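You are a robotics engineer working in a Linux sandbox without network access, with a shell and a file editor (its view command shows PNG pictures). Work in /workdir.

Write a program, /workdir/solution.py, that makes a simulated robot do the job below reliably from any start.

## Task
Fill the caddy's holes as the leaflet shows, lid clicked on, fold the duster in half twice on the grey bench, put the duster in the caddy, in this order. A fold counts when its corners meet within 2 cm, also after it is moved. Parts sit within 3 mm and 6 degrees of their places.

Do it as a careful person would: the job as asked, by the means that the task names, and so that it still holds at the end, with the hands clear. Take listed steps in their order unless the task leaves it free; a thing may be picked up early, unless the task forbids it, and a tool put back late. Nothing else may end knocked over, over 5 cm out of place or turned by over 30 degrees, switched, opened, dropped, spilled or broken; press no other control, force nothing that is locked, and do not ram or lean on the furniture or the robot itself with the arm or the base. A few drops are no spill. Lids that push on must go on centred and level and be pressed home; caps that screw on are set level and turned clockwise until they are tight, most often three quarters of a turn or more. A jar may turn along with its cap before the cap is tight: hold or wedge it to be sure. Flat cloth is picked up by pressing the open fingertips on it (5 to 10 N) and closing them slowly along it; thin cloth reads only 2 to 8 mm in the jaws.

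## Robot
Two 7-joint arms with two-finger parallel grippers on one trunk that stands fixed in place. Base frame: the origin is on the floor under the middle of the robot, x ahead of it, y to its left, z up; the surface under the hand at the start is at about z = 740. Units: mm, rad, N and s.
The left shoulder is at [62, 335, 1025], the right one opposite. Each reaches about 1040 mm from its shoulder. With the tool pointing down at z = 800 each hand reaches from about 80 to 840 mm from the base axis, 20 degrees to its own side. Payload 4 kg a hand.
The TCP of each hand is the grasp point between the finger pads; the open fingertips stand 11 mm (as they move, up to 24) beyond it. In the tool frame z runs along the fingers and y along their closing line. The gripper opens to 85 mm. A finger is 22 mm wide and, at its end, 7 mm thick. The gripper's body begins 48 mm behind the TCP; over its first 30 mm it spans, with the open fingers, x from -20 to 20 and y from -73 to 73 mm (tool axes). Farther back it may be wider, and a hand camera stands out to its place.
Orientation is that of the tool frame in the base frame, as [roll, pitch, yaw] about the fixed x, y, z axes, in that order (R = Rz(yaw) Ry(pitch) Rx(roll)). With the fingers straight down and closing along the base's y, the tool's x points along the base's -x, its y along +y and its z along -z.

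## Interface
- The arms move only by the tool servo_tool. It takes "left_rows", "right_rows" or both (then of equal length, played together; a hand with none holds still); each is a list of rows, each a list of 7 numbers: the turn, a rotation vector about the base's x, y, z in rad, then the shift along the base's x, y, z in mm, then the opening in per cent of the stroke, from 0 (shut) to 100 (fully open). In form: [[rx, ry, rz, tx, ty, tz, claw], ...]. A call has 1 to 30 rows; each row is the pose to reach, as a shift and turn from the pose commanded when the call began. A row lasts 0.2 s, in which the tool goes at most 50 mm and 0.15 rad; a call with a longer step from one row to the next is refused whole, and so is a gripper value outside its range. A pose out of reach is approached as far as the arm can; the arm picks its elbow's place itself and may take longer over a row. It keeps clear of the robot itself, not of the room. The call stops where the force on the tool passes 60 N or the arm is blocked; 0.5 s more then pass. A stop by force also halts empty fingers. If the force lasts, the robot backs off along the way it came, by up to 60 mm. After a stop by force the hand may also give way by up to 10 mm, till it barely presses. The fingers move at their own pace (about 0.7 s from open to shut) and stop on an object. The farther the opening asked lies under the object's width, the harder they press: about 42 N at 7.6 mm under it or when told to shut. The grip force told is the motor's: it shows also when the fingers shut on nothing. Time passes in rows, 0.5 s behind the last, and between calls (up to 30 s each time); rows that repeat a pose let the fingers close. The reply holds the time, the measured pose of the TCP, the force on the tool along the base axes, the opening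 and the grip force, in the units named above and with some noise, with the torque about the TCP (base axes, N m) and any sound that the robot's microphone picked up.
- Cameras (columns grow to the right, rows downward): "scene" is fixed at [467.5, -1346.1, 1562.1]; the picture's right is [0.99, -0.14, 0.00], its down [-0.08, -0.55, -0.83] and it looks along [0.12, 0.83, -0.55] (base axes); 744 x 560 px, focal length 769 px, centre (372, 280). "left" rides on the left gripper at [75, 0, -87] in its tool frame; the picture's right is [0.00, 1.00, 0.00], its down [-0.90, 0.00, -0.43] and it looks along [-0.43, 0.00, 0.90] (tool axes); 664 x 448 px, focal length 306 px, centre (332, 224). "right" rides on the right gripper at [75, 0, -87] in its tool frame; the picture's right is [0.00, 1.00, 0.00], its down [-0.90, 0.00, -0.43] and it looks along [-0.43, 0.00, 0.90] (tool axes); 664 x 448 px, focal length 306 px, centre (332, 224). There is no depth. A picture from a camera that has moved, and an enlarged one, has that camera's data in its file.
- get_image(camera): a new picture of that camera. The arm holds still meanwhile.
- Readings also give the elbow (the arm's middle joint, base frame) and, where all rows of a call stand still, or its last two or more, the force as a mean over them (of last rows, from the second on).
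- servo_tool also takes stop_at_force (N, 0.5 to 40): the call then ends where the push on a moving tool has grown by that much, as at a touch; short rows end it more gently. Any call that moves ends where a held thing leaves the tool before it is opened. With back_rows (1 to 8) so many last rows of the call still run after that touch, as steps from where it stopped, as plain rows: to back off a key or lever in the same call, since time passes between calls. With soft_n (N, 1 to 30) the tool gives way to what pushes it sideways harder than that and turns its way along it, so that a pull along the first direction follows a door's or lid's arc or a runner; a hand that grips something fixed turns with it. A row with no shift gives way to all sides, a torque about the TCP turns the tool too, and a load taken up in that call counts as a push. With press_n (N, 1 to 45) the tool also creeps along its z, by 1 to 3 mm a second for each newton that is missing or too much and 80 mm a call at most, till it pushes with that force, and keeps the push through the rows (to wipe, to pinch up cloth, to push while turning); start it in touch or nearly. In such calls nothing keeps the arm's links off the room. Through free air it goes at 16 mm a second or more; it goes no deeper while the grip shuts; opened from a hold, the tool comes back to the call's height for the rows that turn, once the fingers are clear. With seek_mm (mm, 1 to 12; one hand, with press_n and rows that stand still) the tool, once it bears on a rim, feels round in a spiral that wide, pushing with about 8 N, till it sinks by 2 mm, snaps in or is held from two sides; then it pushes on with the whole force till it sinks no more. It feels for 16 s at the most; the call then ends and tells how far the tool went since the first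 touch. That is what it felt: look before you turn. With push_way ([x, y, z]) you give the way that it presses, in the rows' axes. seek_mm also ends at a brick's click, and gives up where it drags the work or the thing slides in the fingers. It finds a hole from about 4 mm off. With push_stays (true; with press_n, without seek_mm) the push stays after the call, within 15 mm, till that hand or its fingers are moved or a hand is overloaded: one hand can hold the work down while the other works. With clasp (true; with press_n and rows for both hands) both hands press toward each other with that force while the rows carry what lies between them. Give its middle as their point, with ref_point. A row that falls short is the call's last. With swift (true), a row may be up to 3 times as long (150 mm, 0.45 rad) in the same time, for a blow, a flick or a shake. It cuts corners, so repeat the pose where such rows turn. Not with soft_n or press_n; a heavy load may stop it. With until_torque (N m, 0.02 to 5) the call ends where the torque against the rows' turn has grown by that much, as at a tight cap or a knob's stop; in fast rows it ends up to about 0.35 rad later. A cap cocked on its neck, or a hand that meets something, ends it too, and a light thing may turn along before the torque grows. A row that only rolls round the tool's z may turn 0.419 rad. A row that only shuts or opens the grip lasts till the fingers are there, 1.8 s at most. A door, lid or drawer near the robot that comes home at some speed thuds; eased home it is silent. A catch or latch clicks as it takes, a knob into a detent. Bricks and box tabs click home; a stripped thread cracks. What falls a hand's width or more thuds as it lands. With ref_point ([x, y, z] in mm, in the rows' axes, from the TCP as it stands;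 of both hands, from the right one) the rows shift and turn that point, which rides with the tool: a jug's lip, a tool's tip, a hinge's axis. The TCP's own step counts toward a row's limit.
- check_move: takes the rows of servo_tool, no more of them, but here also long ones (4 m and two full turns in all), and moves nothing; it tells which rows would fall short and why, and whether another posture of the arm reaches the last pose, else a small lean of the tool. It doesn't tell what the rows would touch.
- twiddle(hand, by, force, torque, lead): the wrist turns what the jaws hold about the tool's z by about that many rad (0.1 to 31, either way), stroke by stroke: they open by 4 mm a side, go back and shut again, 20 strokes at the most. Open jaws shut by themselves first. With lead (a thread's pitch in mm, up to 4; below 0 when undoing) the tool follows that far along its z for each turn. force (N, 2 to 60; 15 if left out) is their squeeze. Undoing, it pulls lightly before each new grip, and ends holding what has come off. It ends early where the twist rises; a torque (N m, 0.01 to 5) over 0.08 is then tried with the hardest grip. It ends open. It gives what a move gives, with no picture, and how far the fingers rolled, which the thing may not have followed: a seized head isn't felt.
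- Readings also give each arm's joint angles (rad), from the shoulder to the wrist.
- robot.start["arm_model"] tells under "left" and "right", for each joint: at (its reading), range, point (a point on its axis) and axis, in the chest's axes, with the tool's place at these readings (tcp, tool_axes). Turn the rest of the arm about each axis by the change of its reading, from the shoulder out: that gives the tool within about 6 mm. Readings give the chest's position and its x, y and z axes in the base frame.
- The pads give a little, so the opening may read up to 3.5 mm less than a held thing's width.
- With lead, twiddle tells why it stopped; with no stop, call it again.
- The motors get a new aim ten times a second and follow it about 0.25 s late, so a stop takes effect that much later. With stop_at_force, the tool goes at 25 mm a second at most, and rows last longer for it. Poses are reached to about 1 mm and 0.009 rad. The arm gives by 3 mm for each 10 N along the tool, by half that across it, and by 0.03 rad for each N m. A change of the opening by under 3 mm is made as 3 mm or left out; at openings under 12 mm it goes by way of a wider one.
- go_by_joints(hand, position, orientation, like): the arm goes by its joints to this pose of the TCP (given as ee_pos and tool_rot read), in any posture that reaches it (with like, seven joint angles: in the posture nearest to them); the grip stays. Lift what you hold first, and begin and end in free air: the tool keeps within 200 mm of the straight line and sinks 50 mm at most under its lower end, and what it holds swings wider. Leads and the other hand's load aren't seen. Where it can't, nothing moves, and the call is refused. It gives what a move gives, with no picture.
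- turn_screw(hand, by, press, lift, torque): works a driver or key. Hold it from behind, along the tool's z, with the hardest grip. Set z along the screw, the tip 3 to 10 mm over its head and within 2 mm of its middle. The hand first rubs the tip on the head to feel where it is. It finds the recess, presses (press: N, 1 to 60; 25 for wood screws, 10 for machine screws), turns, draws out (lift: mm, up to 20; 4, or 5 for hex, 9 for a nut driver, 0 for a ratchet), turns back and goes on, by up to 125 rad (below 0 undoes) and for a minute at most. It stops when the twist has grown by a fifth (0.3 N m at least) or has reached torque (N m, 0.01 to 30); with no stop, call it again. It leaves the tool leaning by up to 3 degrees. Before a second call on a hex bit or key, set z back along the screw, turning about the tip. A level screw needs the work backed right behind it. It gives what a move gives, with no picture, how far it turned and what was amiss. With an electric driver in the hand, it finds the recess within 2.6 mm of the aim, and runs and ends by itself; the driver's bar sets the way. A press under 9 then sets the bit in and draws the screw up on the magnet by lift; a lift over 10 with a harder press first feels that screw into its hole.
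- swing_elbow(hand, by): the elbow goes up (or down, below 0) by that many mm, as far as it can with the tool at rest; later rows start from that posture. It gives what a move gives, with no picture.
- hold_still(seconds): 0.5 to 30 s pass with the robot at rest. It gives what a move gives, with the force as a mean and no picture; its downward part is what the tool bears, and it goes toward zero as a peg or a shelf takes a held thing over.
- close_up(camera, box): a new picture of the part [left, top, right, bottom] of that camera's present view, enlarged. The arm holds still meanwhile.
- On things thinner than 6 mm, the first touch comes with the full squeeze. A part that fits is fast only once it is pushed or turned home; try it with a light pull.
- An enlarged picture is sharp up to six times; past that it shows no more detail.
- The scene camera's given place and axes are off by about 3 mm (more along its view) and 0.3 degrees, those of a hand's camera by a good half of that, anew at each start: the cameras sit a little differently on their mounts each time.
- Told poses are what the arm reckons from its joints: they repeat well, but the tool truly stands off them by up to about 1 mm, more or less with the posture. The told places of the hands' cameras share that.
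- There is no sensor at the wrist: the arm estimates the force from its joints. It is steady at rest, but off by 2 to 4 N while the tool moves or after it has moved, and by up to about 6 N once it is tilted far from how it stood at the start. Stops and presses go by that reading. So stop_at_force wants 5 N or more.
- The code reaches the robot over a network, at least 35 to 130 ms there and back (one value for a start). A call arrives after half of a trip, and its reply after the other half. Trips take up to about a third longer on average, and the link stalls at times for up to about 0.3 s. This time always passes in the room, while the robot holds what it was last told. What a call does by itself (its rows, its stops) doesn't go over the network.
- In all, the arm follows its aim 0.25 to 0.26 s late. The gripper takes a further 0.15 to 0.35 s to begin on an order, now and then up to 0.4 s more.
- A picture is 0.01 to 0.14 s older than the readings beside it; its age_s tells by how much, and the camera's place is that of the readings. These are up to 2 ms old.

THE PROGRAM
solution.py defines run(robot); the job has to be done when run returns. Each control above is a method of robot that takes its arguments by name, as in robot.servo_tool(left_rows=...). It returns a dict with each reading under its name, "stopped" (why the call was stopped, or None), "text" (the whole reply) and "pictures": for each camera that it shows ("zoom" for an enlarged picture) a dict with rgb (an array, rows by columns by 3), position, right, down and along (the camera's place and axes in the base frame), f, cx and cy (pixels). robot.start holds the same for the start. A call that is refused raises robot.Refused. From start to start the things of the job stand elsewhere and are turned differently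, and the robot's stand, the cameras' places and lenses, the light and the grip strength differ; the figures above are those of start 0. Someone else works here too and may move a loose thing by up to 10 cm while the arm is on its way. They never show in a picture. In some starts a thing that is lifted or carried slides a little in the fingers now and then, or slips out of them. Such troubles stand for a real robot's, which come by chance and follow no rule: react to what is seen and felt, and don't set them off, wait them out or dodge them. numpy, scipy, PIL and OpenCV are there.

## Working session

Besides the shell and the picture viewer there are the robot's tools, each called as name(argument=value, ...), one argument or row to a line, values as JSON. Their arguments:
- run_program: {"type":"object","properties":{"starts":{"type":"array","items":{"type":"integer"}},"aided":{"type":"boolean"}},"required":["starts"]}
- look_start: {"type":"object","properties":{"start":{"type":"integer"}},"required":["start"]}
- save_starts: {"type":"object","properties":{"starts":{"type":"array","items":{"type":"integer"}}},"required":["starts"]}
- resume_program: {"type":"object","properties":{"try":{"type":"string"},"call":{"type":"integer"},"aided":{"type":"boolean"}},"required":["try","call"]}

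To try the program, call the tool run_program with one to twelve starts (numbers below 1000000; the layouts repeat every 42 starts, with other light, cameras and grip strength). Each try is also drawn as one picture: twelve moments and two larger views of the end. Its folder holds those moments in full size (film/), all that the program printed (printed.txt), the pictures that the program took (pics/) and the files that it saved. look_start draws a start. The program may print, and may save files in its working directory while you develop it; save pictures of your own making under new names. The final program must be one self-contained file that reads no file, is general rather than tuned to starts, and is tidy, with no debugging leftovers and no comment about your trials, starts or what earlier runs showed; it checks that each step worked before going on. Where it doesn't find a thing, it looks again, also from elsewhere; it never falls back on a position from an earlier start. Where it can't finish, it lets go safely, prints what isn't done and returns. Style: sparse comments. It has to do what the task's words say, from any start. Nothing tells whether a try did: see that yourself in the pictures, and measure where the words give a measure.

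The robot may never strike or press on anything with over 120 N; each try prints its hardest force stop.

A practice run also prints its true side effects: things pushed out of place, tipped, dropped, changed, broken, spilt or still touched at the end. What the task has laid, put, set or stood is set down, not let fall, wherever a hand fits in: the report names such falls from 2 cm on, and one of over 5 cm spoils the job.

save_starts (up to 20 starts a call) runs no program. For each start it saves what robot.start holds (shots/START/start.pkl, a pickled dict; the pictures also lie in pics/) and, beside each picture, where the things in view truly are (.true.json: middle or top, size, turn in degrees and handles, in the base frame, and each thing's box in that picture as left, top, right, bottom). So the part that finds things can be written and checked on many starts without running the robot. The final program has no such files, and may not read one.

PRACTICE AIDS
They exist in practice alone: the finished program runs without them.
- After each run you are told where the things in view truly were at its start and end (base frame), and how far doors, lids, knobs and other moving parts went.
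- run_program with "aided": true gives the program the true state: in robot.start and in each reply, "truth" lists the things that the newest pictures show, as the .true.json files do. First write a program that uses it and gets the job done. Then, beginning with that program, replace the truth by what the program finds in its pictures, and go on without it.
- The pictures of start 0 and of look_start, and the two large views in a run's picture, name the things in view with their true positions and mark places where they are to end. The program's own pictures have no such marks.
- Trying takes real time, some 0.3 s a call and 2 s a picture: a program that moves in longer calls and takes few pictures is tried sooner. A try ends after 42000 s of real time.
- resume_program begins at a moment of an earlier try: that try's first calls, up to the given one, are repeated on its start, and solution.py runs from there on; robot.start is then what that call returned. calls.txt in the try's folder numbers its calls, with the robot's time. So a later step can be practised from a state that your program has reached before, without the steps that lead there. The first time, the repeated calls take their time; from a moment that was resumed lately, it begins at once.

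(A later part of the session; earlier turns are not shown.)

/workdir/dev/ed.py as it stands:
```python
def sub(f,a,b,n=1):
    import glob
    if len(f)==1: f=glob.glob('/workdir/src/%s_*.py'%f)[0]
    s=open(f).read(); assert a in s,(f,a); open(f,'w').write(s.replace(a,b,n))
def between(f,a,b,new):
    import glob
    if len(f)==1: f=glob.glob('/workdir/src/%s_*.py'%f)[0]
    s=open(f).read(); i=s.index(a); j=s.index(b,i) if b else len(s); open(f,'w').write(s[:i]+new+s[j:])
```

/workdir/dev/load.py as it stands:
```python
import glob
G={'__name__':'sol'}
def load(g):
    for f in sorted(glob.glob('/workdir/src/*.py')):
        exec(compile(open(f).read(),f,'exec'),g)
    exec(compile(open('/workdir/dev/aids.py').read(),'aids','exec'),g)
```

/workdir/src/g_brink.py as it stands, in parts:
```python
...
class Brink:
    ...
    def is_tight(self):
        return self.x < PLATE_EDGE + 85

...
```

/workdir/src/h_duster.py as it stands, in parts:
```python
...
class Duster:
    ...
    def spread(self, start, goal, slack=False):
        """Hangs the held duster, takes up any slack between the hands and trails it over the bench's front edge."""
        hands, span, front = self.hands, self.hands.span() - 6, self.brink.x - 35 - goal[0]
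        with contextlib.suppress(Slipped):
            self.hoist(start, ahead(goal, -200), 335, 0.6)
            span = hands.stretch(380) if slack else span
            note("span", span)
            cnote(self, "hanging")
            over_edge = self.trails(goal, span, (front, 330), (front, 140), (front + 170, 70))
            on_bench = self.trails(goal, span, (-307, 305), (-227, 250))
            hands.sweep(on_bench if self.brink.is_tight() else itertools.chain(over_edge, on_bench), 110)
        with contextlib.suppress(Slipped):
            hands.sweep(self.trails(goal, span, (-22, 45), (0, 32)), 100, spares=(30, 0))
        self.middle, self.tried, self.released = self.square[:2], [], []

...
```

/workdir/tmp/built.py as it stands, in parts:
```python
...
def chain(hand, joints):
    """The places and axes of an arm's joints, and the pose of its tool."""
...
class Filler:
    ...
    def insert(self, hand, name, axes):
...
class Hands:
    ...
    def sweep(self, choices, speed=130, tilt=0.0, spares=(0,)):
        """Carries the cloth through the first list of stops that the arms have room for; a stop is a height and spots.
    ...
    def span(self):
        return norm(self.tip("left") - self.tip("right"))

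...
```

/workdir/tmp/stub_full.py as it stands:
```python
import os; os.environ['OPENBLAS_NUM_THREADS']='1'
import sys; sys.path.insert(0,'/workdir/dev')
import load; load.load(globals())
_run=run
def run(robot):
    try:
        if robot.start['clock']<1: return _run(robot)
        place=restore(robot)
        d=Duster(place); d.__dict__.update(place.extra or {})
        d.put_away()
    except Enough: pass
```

```bash
cd /workdir; ls keep runs | head -50
```

```text
keep:
084_start25.pkl
084_start26.pkl
084_start32.pkl
084_start33.pkl
084_start34.pkl
084_start35.pkl
084_start37.pkl
084_start38.pkl
084_start43.pkl
084_start45.pkl
084_start60.pkl
094_100.tar
094_101.tar
094_104.tar
094_105.tar
094_108.tar
094_25.tar
094_26.tar
094_31.tar
094_32.tar
094_33.tar
094_34.tar
094_36.tar
095_100.tar
095_101.tar
095_104.tar
095_105.tar
095_25.tar
095_26.tar
095_3.tar
095_31.tar
095_32.tar
095_33.tar
095_34.tar
095_36.tar
096_100.tar
096_101.tar
096_104.tar
096_105.tar
096_25.tar
096_26.tar
096_3.tar
096_31.tar
096_32.tar
096_33.tar
096_34.tar
096_36.tar
097_211.tar
097_213.tar
```

```bash
cd /workdir && python3 - <<'E'
import sys; sys.path.insert(0,'dev')
from ed import *
sub('h','''        hands, span, front = self.hands, self.hands.span() - 6, self.brink.x - 35 - goal[0]
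''','''        hands, span = self.hands, self.hands.span() - 6
        front, top = max(self.brink.x - 35, PLATE_EDGE + 28) - goal[0], 305 if self.brink.is_tight() else 330
''')
sub('h','''(front, 330), (front, 140)''','''(front, top), (front, 140)''')
sub('h','''hands.sweep(on_bench if self.brink.is_tight() else itertools.chain(over_edge, on_bench), 110)''','''hands.sweep(itertools.chain(over_edge, on_bench), 110)''')
E
python3 tmp/m1.py 1 3 9 18 39 2>&1 | cut -c1-220 | head -70
```

```text
1 E215 y0 j1 -0.06:0 ok [' [466. 158. -1.6] [ 4.96 '] w[0.6 1. 0.6 1. 0.1 0. 1. 1.3 0.2]
3 E215 y0 j1 0.02:2 ok [' [466. 118. -1.6] [ 4.97 '] w[0.8 1. 0.7 1. 0. 0. 1. 1.3 0.4]
HARD l 0.9 m91 s0.98 23/26 [ 1. 0.8 -0.7 2.4 1.2 1. -1.4] take_edge:223 scoop:175
HARD r 0.9 m88 s0.94 23/26 [ 1. 0.8 -0.7 2.4 1.3 1. -1.4] take_edge:223 scoop:175
HARD l 0.9 m91 s0.98 23/26 [ 1. 0.8 -0.7 2.4 1.2 1. -1.4] take_edge:223 scoop:175
HARD r 0.9 m88 s0.94 23/26 [ 1. 0.8 -0.7 2.4 1.3 1. -1.4] take_edge:223 scoop:175
9 E215 y0 j1 -0.02:0 ok [' [466. 138. -1.6] [ 4.97 '] w[0.6 1. 0.7 1. 0. 0. 1. 1.3 0.3]
HARD l 0.9 m93 s1.00 0/26 [ 0.9 0.8 -0.7 2.4 1.2 1. -1.2] take_edge:223 scoop:175
HARD r 0.9 m87 s0.92 23/26 [ 1. 0.8 -0.7 2.4 1.4 0.9 -1.4] take_edge:223 scoop:175
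HARD r 0.8 m93 s0.88 0/15 [ 1. 0.7 -0.7 2.4 1.3 0.9 -1.3] take_edge:228 go:95
HARD l 0.9 m93 s1.00 0/26 [ 0.9 0.8 -0.7 2.4 1.2 1. -1.2] take_edge:223 scoop:175
HARD r 0.9 m87 s0.92 23/26 [ 1. 0.8 -0.7 2.4 1.4 0.9 -1.4] take_edge:223 scoop:175
HARD r 0.8 m93 s0.88 0/15 [ 1. 0.7 -0.7 2.4 1.3 0.9 -1.3] take_edge:228 go:95
18 E215 y0 j1 0.04:8 ok [' [466. 98. -1.6] [ 4.97 '] w[0.5 1. 0.8 1. 0. 0. 1. 1.3 0.3]
HARD l 0.9 m89 s0.96 23/26 [ 1. 0.8 -0.7 2.4 1.3 1. -1.4] take_edge:223 scoop:175
HARD r 0.9 m89 s0.96 23/26 [ 1. 0.8 -0.7 2.4 1.3 1. -1.4] take_edge:223 scoop:175
HARD l 0.9 m89 s0.96 23/26 [ 1. 0.8 -0.7 2.4 1.3 1. -1.4] take_edge:223 scoop:175
HARD r 0.9 m89 s0.96 23/26 [ 1. 0.8 -0.7 2.4 1.3 1. -1.4] take_edge:223 scoop:175
39 E215 y0 j1 0.05:2 ok [' [466. 98. -1.6] [ 4.97 '] w[0.5 1. 0.8 1. 0. 0. 1. 1.3 0.6]
HARD l 0.9 m89 s0.96 23/26 [ 1. 0.8 -0.7 2.4 1.3 1. -1.4] take_edge:223 scoop:175
HARD r 0.9 m89 s0.96 23/26 [ 1. 0.8 -0.7 2.4 1.3 1. -1.4] take_edge:223 scoop:175
HARD l 0.9 m89 s0.96 23/26 [ 1. 0.8 -0.7 2.4 1.3 1. -1.4] take_edge:223 scoop:175
HARD r 0.9 m89 s0.96 23/26 [ 1. 0.8 -0.7 2.4 1.3 1. -1.4] take_edge:223 scoop:175
```

```bash
cd /workdir && cp tmp/stub_full.py solution.py
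```

```text
(no output)
```

run_program(
  starts=[547,549,555,564,585,589,591,597,606,627],
  aided=true,
)

```text
start 547: the program ran to its end; ended at 1344 s after 637 calls; force stops 0; side effects: none; picture: runs/110_start547/film.png
truly, at the start (base frame, mm): wooden caddy middle [483.0, -292.0, 757.0], turned -150.0 degrees; blue polish can middle [358.0, 429.0, 761.0], turned 18.0 degrees; white lime stick middle [307.0, -53.0, 768.0], turned 26.0 degrees; red rouge bar middle [380.0, 207.0, 771.0], turned 18.0 degrees; dabbing brush middle [380.0, 87.0, 781.0], turned -98.0 degrees; can lid middle [354.0, 290.0, 745.0], turned 33.0 degrees; duster middle [529.0, 172.0, 762.0], its own corners [[542.0, 270.0, 741.0], [531.0, 190.0, 740.0], [505.0, 30.0, 741.0], [576.0, 129.0, 741.0]], 21% lying open; grey bench top [575.0, -130.0, 740.0], turned -90.0 degrees; caddy top [504.0, -328.0, 746.0], turned -150.0 degrees; leaflet middle [790.0, -214.0, 873.0], turned -90.0 degrees
truly, at the end (base frame, mm): wooden caddy middle [483.0, -292.0, 757.0], turned -150.0 degrees; blue polish can middle [491.0, -157.0, 767.0], turned -42.0 degrees; white lime stick middle [433.0, -190.0, 774.0], turned 11.0 degrees; red rouge bar middle [389.0, -216.0, 777.0], turned 30.0 degrees; dabbing brush middle [348.0, -240.0, 787.0], turned -131.0 degrees; can lid middle [491.0, -157.0, 786.0], turned 18.0 degrees; duster middle [502.0, -315.0, 748.0], its own corners [[538.0, -222.0, 749.0], [535.0, -223.0, 748.0], [535.0, -222.0, 747.0], [528.0, -221.0, 750.0]], 26% lying open; grey bench top [575.0, -130.0, 740.0], turned -90.0 degrees; caddy top [504.0, -328.0, 746.0], turned -150.0 degrees
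filled | 0:0.17 C 0.40 k2 0.44 k1 0.60 0:0.59 TURN C 0.62 0:0.64 C 0.73 0:0.75 NARROW 0:0.86 TURN C 0.66 0:0.67 1:27 C 0.44 k2 0.61 0:0.65 C 0.58 0:0.68 TURN C 0.74 0:0.77 NARROW 0:0.77 TURN C 0.85 0:0.88 1:11 (6) (10) 2:9 (9) 3:10 (12)

start 549: the program ran to its end; ended at 826 s after 387 calls; force stops 0; side effects: none; picture: runs/110_start549/film.png
truly, at the start (base frame, mm): wooden caddy middle [450.0, -322.0, 757.0], turned -63.0 degrees; blue polish can middle [492.0, 36.0, 761.0], turned -165.0 degrees; white lime stick middle [416.0, 9.0, 768.0], turned -13.0 degrees; red rouge bar middle [379.0, 295.0, 771.0], turned -24.0 degrees; dabbing brush middle [316.0, 66.0, 781.0], turned -57.0 degrees; can lid middle [271.0, 341.0, 745.0], turned -16.0 degrees; duster middle [559.0, 255.0, 759.0], its own corners [[562.0, 352.0, 741.0], [559.0, 275.0, 740.0], [546.0, 114.0, 741.0], [571.0, 152.0, 770.0]], 18% lying open; grey bench top [575.0, -80.0, 740.0], turned -90.0 degrees; caddy top [488.0, -303.0, 746.0], turned -63.0 degrees; leaflet middle [801.0, 1.0, 873.0], turned -90.0 degrees
truly, at the end (base frame, mm): wooden caddy middle [450.0, -322.0, 757.0], turned -63.0 degrees; blue polish can middle [316.0, -308.0, 767.0], turned 130.0 degrees; white lime stick middle [346.0, -365.0, 774.0], turned -120.0 degrees; red rouge bar middle [369.0, -411.0, 777.0], turned -153.0 degrees; dabbing brush middle [390.0, -453.0, 787.0], turned -180.0 degrees; can lid middle [316.0, -308.0, 786.0], turned -19.0 degrees; duster middle [475.0, -292.0, 749.0], its own corners [[382.0, -265.0, 752.0], [385.0, -272.0, 760.0], [387.0, -268.0, 760.0], [383.0, -262.0, 747.0]], 27% lying open; grey bench top [575.0, -80.0, 740.0], turned -90.0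 degrees; caddy top [488.0, -303.0, 746.0], turned -63.0 degrees
filled | 0:0.17 C 0.20 L 0.25 k2 0.44 k1 0.49 k2 0.34 k2 0.78 0:0.83 N 0:0.85 N 0:0.85 1:5 (10) (7) 2:9 (5) 3:16 (14)

start 555: the program ran to its end; ended at 2140 s after 983 calls; force stops 0; side effects: none; picture: runs/110_start555/film.png
truly, at the start (base frame, mm): wooden caddy middle [483.0, -251.0, 757.0], turned -87.0 degrees; blue polish can middle [348.0, 57.0, 761.0], turned -163.0 degrees; white lime stick middle [497.0, -37.0, 768.0], turned 73.0 degrees; red rouge bar middle [359.0, 214.0, 771.0], turned 29.0 degrees; dabbing brush middle [322.0, 408.0, 781.0], turned 83.0 degrees; can lid middle [352.0, 298.0, 745.0], turned -135.0 degrees; duster middle [532.0, 301.0, 761.0], its own corners [[612.0, 407.0, 741.0], [559.0, 329.0, 741.0], [394.0, 231.0, 741.0], [544.0, 284.0, 760.0]], 23% lying open; grey bench top [575.0, -30.0, 740.0], turned -90.0 degrees; caddy top [525.0, -249.0, 746.0], turned -87.0 degrees; leaflet middle [817.0, -118.0, 873.0], turned -91.0 degrees
truly, at the end (base frame, mm): wooden caddy middle [483.0, -252.0, 757.0], turned -87.0 degrees; blue polish can middle [367.0, -184.0, 767.0], turned -161.0 degrees; white lime stick middle [369.0, -251.0, 774.0], turned 136.0 degrees; red rouge bar middle [372.0, -302.0, 777.0], turned 93.0 degrees; dabbing brush middle [376.0, -348.0, 787.0], turned 147.0 degrees; can lid middle [367.0, -184.0, 786.0], turned -118.0 degrees; duster middle [571.0, 48.0, 753.0], its own corners [[590.0, -75.0, 763.0], [521.0, -66.0, 741.0], [647.0, 195.0, 752.0], [466.0, 118.0, 745.0]], 33% lying open; grey bench top [575.0, -30.0, 740.0], turned -90.0 degrees; caddy top [525.0, -249.0, 746.0], turned -87.0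 degrees
filled | 0:0.19 C 0.27 k2 0.14 L 0.17 k2 0.30 k2 0.28 k2 0.24 0:0.24 L 0.25 k2 0.27 L 0.26 k2 0.28 k2 0.20 k2 0.25 k2 0.53 0:0.53 C 0.44 k2 0.52 0:0.54 C 0.63 0:0.62 C 0:0.62 C 0.63 0:0.64 NARROW 0:0.93 TURN C 0.80 0:0.81 0:0.72 0:0.80 0:0.81 N 0:0.82 C 0.71 0:0.74 N 0:0.74 N 0:0.74 C 0.69 0:0.71 TURN C 0.71 0:0.74 TURN C 0.64 0:0.67 TURN C 0.70 0:0.71 NARROW 0:0.32 TURN C 0.25 k2 0.25 L 0.30 k2 0.44 k1 0.25 k2 0.28 0:0.30

start 564: the program ran to its end; ended at 753 s after 363 calls; force stops 0; side effects: none; picture: runs/110_start564/film.png
truly, at the start (base frame, mm): wooden caddy middle [540.0, -494.0, 757.0], turned 109.0 degrees; blue polish can middle [394.0, -135.0, 761.0], turned -161.0 degrees; white lime stick middle [549.0, -147.0, 768.0], turned -119.0 degrees; red rouge bar middle [270.0, 267.0, 771.0], turned -6.0 degrees; dabbing brush middle [490.0, -75.0, 781.0], turned -70.0 degrees; can lid middle [410.0, 236.0, 745.0], turned 80.0 degrees; duster middle [508.0, 274.0, 761.0], its own corners [[519.0, 379.0, 741.0], [500.0, 291.0, 741.0], [454.0, 133.0, 741.0], [568.0, 261.0, 741.0]], 21% lying open; grey bench top [575.0, -80.0, 740.0], turned -90.0 degrees; caddy top [500.0, -508.0, 746.0], turned 109.0 degrees; leaflet middle [786.0, -67.0, 873.0], turned -84.0 degrees
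truly, at the end (base frame, mm): wooden caddy middle [540.0, -494.0, 757.0], turned 109.0 degrees; blue polish can middle [671.0, -527.0, 767.0], turned 144.0 degrees; white lime stick middle [650.0, -464.0, 774.0], turned 162.0 degrees; red rouge bar middle [632.0, -416.0, 777.0], turned -160.0 degrees; dabbing brush middle [616.0, -372.0, 787.0], turned -171.0 degrees; can lid middle [671.0, -527.0, 786.0], turned -11.0 degrees; duster middle [505.0, -505.0, 748.0], its own corners [[548.0, -414.0, 747.0], [540.0, -415.0, 747.0], [541.0, -409.0, 748.0], [546.0, -418.0, 752.0]], 27% lying open; grey bench top [575.0, -80.0, 740.0], turned -90.0 degrees; caddy top [500.0, -508.0, 746.0], turned 109.0 degrees
filled | 0:0.18 C 0.39 k2 0.61 0:0.61 C 0.38 k2 0.77 0:0.78 N 0:0.82 1:9 (12) (4) 2:10 (12) 3:11 (12)

start 585: the program ran to its end; ended at 761 s after 375 calls; force stops 0; side effects: none; picture: runs/110_start585/film.png
truly, at the start (base frame, mm): wooden caddy middle [499.0, -478.0, 757.0], turned -100.0 degrees; blue polish can middle [417.0, -125.0, 761.0], turned -47.0 degrees; white lime stick middle [308.0, 132.0, 768.0], turned 114.0 degrees; red rouge bar middle [374.0, 300.0, 771.0], turned -8.0 degrees; dabbing brush middle [461.0, 2.0, 781.0], turned -59.0 degrees; can lid middle [283.0, -113.0, 745.0], turned -51.0 degrees; duster middle [464.0, 259.0, 758.0], its own corners [[536.0, 334.0, 741.0], [492.0, 290.0, 740.0], [449.0, 149.0, 741.0], [513.0, 219.0, 746.0]], 24% lying open; grey bench top [575.0, -80.0, 740.0], turned -90.0 degrees; caddy top [541.0, -486.0, 746.0], turned -100.0 degrees; leaflet middle [775.0, -102.0, 873.0], turned -96.0 degrees
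truly, at the end (base frame, mm): wooden caddy middle [499.0, -478.0, 757.0], turned -100.0 degrees; blue polish can middle [401.0, -384.0, 767.0], turned -87.0 degrees; white lime stick middle [389.0, -450.0, 774.0], turned -45.0 degrees; red rouge bar middle [380.0, -500.0, 777.0], turned 170.0 degrees; dabbing brush middle [372.0, -546.0, 788.0], turned 155.0 degrees; can lid middle [401.0, -384.0, 786.0], turned -21.0 degrees; duster middle [550.0, -483.0, 748.0], its own corners [[633.0, -426.0, 747.0], [630.0, -424.0, 747.0], [628.0, -427.0, 750.0], [627.0, -420.0, 747.0]], 27% lying open; grey bench top [575.0, -80.0, 740.0], turned -90.0 degrees; caddy top [540.0, -485.0, 746.0], turned -100.0 degrees
filled | 0:0.21 C 0.27 k2 0.31 L 0.35 k1 0.43 k2 0.75 0:0.78 1:5 (3) (2) 2:7 (9) 3:8 (11)

start 589: the program ran to its end; ended at 1823 s after 848 calls; force stops 0; side effects: none; picture: runs/110_start589/film.png
truly, at the start (base frame, mm): wooden caddy middle [483.0, -292.0, 757.0], turned -150.0 degrees; blue polish can middle [358.0, 429.0, 761.0], turned 18.0 degrees; white lime stick middle [307.0, -53.0, 768.0], turned 26.0 degrees; red rouge bar middle [380.0, 207.0, 771.0], turned 18.0 degrees; dabbing brush middle [380.0, 87.0, 781.0], turned -98.0 degrees; can lid middle [354.0, 290.0, 745.0], turned 33.0 degrees; duster middle [529.0, 172.0, 762.0], its own corners [[542.0, 270.0, 741.0], [531.0, 190.0, 740.0], [505.0, 30.0, 741.0], [576.0, 129.0, 741.0]], 21% lying open; grey bench top [575.0, -130.0, 740.0], turned -90.0 degrees; caddy top [504.0, -328.0, 746.0], turned -150.0 degrees; leaflet middle [790.0, -214.0, 873.0], turned -90.0 degrees
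truly, at the end (base frame, mm): wooden caddy middle [483.0, -292.0, 757.0], turned -150.0 degrees; blue polish can middle [489.0, -157.0, 767.0], turned -36.0 degrees; white lime stick middle [433.0, -191.0, 774.0], turned 11.0 degrees; red rouge bar middle [389.0, -217.0, 777.0], turned 30.0 degrees; dabbing brush middle [348.0, -240.0, 788.0], turned -112.0 degrees; can lid middle [489.0, -157.0, 786.0], turned 2.0 degrees; duster middle [512.0, 47.0, 746.0], its own corners [[559.0, 218.0, 741.0], [548.0, -77.0, 741.0], [408.0, -132.0, 744.0], [367.0, 170.0, 750.0]], 69% lying open; grey bench top [575.0, -130.0, 740.0], turned -90.0 degrees; caddy top [504.0, -328.0, 746.0], turned -150.0 degrees
filled | 0:0.17 L 0.19 k2 0.23 k2 0.41 k1 0.26 k2 0.20 0:0.24 C 0.21 L 0.25 k2 0.27 k2 0.23 L 0.24 k2 0.27 0:0.37 C 0.32 0:0.34 C 0.53 0:0.55 C 0.63 0:0.69 NARROW 0:0.86 TURN C 0.81 0:0.82 1:13 C 0.28 L 0.23 k2 0.23 L 0.22 k2 0.22 0:0.24 L 0.39 k2 0.31 k2 0.23 L 0.30 k2 0.42 k1 0.66 0:0.67 N 0:0.70 N 0:0.71 C 0.65 0:0.69 C 0.84 0:0.86 N 0:0.88 N 0:0.86 C 0.66 0:0.69

start 591: the program ran to its end; ended at 1363 s after 611 calls; force stops 0; side effects: none; picture: runs/110_start591/film.png
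truly, at the start (base frame, mm): wooden caddy middle [450.0, -322.0, 757.0], turned -63.0 degrees; blue polish can middle [492.0, 36.0, 761.0], turned -165.0 degrees; white lime stick middle [416.0, 9.0, 768.0], turned -13.0 degrees; red rouge bar middle [379.0, 295.0, 771.0], turned -24.0 degrees; dabbing brush middle [316.0, 66.0, 781.0], turned -57.0 degrees; can lid middle [271.0, 341.0, 745.0], turned -16.0 degrees; duster middle [559.0, 255.0, 759.0], its own corners [[562.0, 352.0, 741.0], [559.0, 275.0, 740.0], [546.0, 114.0, 741.0], [571.0, 152.0, 770.0]], 18% lying open; grey bench top [575.0, -80.0, 740.0], turned -90.0 degrees; caddy top [488.0, -303.0, 746.0], turned -63.0 degrees; leaflet middle [801.0, 1.0, 873.0], turned -90.0 degrees
truly, at the end (base frame, mm): wooden caddy middle [450.0, -322.0, 757.0], turned -63.0 degrees; blue polish can middle [317.0, -307.0, 767.0], turned 132.0 degrees; white lime stick middle [346.0, -366.0, 774.0], turned -120.0 degrees; red rouge bar middle [369.0, -412.0, 777.0], turned -153.0 degrees; dabbing brush middle [390.0, -453.0, 787.0], turned -180.0 degrees; can lid middle [317.0, -307.0, 786.0], turned 83.0 degrees; duster middle [469.0, -297.0, 748.0], its own corners [[375.0, -266.0, 751.0], [375.0, -268.0, 750.0], [375.0, -265.0, 747.0], [382.0, -266.0, 751.0]], 27% lying open; grey bench top [575.0, -80.0, 740.0], turned -90.0 degrees; caddy top [488.0, -303.0, 746.0], turned -63.0 degrees
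filled | 0:0.16 C 0.23 L 0.28 k2 0.33 0:0.35 C 0.34 k2 0.41 k1 0.65 0:0.63 0:0.64 0:0.64 0:0.64 C 0.74 0:0.76 TURN C 0.63 0:0.67 TURN C 0.73 0:0.76 NARROW 0:0.88 TURN C 0.86 0:0.89 1:14 (4) (12) 2:5 (7) 3:8 (10)

start 597: the program ran to its end; ended at 1665 s after 779 calls; force stops 0; side effects: none; picture: runs/110_start597/film.png
truly, at the start (base frame, mm): wooden caddy middle [483.0, -251.0, 757.0], turned -87.0 degrees; blue polish can middle [348.0, 57.0, 761.0], turned -163.0 degrees; white lime stick middle [497.0, -37.0, 768.0], turned 73.0 degrees; red rouge bar middle [359.0, 215.0, 771.0], turned 29.0 degrees; dabbing brush middle [322.0, 408.0, 781.0], turned 83.0 degrees; can lid middle [352.0, 298.0, 745.0], turned -135.0 degrees; duster middle [532.0, 301.0, 761.0], its own corners [[612.0, 408.0, 741.0], [559.0, 329.0, 741.0], [394.0, 231.0, 741.0], [544.0, 284.0, 760.0]], 23% lying open; grey bench top [575.0, -30.0, 740.0], turned -90.0 degrees; caddy top [525.0, -249.0, 746.0], turned -87.0 degrees; leaflet middle [817.0, -118.0, 873.0], turned -91.0 degrees
truly, at the end (base frame, mm): wooden caddy middle [483.0, -252.0, 757.0], turned -87.0 degrees; blue polish can middle [366.0, -186.0, 767.0], turned -160.0 degrees; white lime stick middle [370.0, -251.0, 774.0], turned 37.0 degrees; red rouge bar middle [373.0, -302.0, 777.0], turned 94.0 degrees; dabbing brush middle [376.0, -349.0, 787.0], turned 150.0 degrees; can lid middle [366.0, -186.0, 786.0], turned -117.0 degrees; duster middle [524.0, -260.0, 748.0], its own corners [[457.0, -332.0, 749.0], [452.0, -332.0, 747.0], [453.0, -333.0, 747.0], [448.0, -326.0, 747.0]], 26% lying open; grey bench top [575.0, -30.0, 740.0], turned -90.0 degrees; caddy top [525.0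, -249.0, 746.0], turned -87.0 degrees
filled | 0:0.19 C 0.37 k2 0.52 0:0.52 C 0.79 0:0.81 NARROW 0:0.81 TURN C 0.72 0:0.74 NARROW 0:0.89 TURN C 0.84 0:0.87 1:25 (22) (22) C 0.41 k2 0.57 0:0.59 TURN C 0.66 0:0.69 TURN C 0.70 0:0.72 TURN C 0.75 0:0.76 NARROW 0:0.73 TURN C 0.52 0:0.53 C 0.83 0:0.86 1:9 (4) (11) 2:9 (10) 3:11 (11)

start 606: the program ran to its end; ended at 723 s after 364 calls; force stops 0; side effects: none; picture: runs/110_start606/film.png
truly, at the start (base frame, mm): wooden caddy middle [540.0, -494.0, 757.0], turned 109.0 degrees; blue polish can middle [394.0, -135.0, 761.0], turned -161.0 degrees; white lime stick middle [549.0, -146.0, 768.0], turned -119.0 degrees; red rouge bar middle [270.0, 267.0, 771.0], turned -6.0 degrees; dabbing brush middle [490.0, -75.0, 781.0], turned -70.0 degrees; can lid middle [410.0, 236.0, 745.0], turned 80.0 degrees; duster middle [508.0, 274.0, 761.0], its own corners [[519.0, 379.0, 741.0], [500.0, 291.0, 741.0], [454.0, 133.0, 741.0], [568.0, 261.0, 741.0]], 21% lying open; grey bench top [575.0, -80.0, 740.0], turned -90.0 degrees; caddy top [500.0, -508.0, 746.0], turned 109.0 degrees
truly, at the end (base frame, mm): wooden caddy middle [540.0, -494.0, 757.0], turned 109.0 degrees; blue polish can middle [671.0, -527.0, 767.0], turned 144.0 degrees; white lime stick middle [649.0, -465.0, 774.0], turned 155.0 degrees; red rouge bar middle [632.0, -416.0, 777.0], turned -161.0 degrees; dabbing brush middle [616.0, -372.0, 787.0], turned -171.0 degrees; can lid middle [671.0, -527.0, 786.0], turned -5.0 degrees; duster middle [509.0, -500.0, 748.0], its own corners [[543.0, -411.0, 751.0], [557.0, -411.0, 749.0], [557.0, -413.0, 748.0], [557.0, -412.0, 747.0]], 27% lying open; grey bench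 top [575.0, -80.0, 740.0], turned -90.0 degrees; caddy top [500.0, -508.0, 746.0], turned 109.0 degrees
filled | 0:0.18 C 0.35 0:0.45 C 0.38 k2 0.66 0:0.69 TURN C 0.75 0:0.78 1:10 (2) (13) 2:13 (15) 3:14 (16)

start 627: the program ran to its end; ended at 863 s after 423 calls; force stops 0; side effects: none; picture: runs/110_start627/film.png
truly, at the start (base frame, mm): wooden caddy middle [499.0, -478.0, 757.0], turned -100.0 degrees; blue polish can middle [417.0, -125.0, 761.0], turned -47.0 degrees; white lime stick middle [308.0, 132.0, 768.0], turned 114.0 degrees; red rouge bar middle [374.0, 300.0, 771.0], turned -8.0 degrees; dabbing brush middle [461.0, 2.0, 781.0], turned -59.0 degrees; can lid middle [283.0, -113.0, 745.0], turned -51.0 degrees; duster middle [464.0, 259.0, 758.0], its own corners [[536.0, 334.0, 741.0], [492.0, 290.0, 740.0], [449.0, 149.0, 741.0], [513.0, 219.0, 746.0]], 24% lying open; grey bench top [575.0, -80.0, 740.0], turned -90.0 degrees; caddy top [541.0, -486.0, 746.0], turned -100.0 degrees; leaflet middle [775.0, -102.0, 873.0], turned -96.0 degrees
truly, at the end (base frame, mm): wooden caddy middle [499.0, -478.0, 757.0], turned -100.0 degrees; blue polish can middle [401.0, -385.0, 767.0], turned -88.0 degrees; white lime stick middle [390.0, -451.0, 774.0], turned -46.0 degrees; red rouge bar middle [381.0, -500.0, 777.0], turned -100.0 degrees; dabbing brush middle [372.0, -546.0, 787.0], turned 155.0 degrees; can lid middle [401.0, -385.0, 786.0], turned -20.0 degrees; duster middle [551.0, -480.0, 748.0], its own corners [[634.0, -424.0, 747.0], [634.0, -423.0, 748.0], [631.0, -419.0, 748.0], [632.0, -427.0, 750.0]], 27% lying open; grey bench top [575.0, -80.0, 740.0], turned -90.0 degrees; caddy top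 [541.0, -486.0, 746.0], turned -100.0 degrees
filled | 0:0.21 C 0.17 L 0.21 k2 0.31 0:0.32 C 0.57 0:0.57 C 0.82 0:0.85 1:6 (2) (6) 2:10 (12) 3:8 (10)
```

```bash
cd /workdir && du -sh runs/110_* | head -12; df -h . | tail -1; cat tmp/t.py; tar cf keep/110.tar runs/110_start{547,555,589,591,597}; grep -E "TROUBLE|FAULT" runs/110_start{547,555,589,591,597}/notes.txt | grep TROUBLE
```

```text
65M	runs/110_start547
40M	runs/110_start549
89M	runs/110_start555
42M	runs/110_start564
44M	runs/110_start585
76M	runs/110_start589
59M	runs/110_start591
80M	runs/110_start597
40M	runs/110_start606
55M	runs/110_start627
/dev/vda        252G   13G   69G  16% /
import sys,re; sys.path.insert(0,'/workdir/dev')
from env import *
# close views of the looks of given area or more
ims=[]; least=float(sys.argv[3])
for run in sys.argv[4:]:
    run,*rng=run.split(':'); a,b=map(int,rng[0].split('-')) if rng else (0,9999)
    for l in open(f'runs/{run}/notes.txt'):
        m=re.match(r'\[(\d+) t\d+\] LOOK (\d) area (\S+) \[',l)
        if m and float(m[3])>=least and a<=int(m[1])<=b:
            n=int(m[1]); v=runview(run,n-1); t=[t for t in v.state['truth'] if t['name']=='duster'][0]; c=t['centre']; r=200
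            s=np.linspace(r,-r,520); P=at(c,742)+np.dstack([*np.meshgrid(s,s,indexing='ij'),np.zeros((520,520))])
            im=cv2.remap(v.rgb,v.project(P).astype(np.float32),None,cv2.INTER_CUBIC)
            for i,k in enumerate(t['own_corners']):
                q=v.on_level(v.project(np.array(k)),742); cv2.circle(im,(int(260-(q[1]-c[1])*260/r),int(260-(q[0]-c[0])*260/r)),6,[(255,0,0),(0,160,0),(0,0,255),(255,255,255)][i],-1)
            cv2.putText(im,'%s %d %s:%s'%(run.replace('start',''),n,m[2],m[3]),(4,28),0,1.0,(255,0,255),2); ims.append(im)
sheet(ims,int(sys.argv[1]),int(sys.argv[2]))
runs/110_start555/notes.txt:[474 t1033] TROUBLE the right hand did not reach its place
runs/110_start555/notes.txt:[588 t1283] TROUBLE the duster's edge did not come into the jaws
runs/110_start555/notes.txt:[620 t1340] TROUBLE the duster's edge did not come into the jaws
runs/110_start555/notes.txt:[657 t1395] TROUBLE the hands did not reach their places
runs/110_start555/notes.txt:[849 t1826] TROUBLE the arms have no room to carry the duster
runs/110_start591/notes.txt:[287 t602] TROUBLE the duster's edge did not come into the jaws
runs/110_start591/notes.txt:[319 t662] TROUBLE the duster's edge did not come into the jaws
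runs/110_start591/notes.txt:[352 t724] TROUBLE the duster's edge did not come into the jaws
runs/110_start597/notes.txt:[62 t114] TROUBLE the load left the fingers
runs/110_start597/notes.txt:[77 t139] TROUBLE the load left the fingers
```

```bash
cd /workdir && python3 tmp/t.py 6 300 0.5 110_start555
```

```text
(no output)
```

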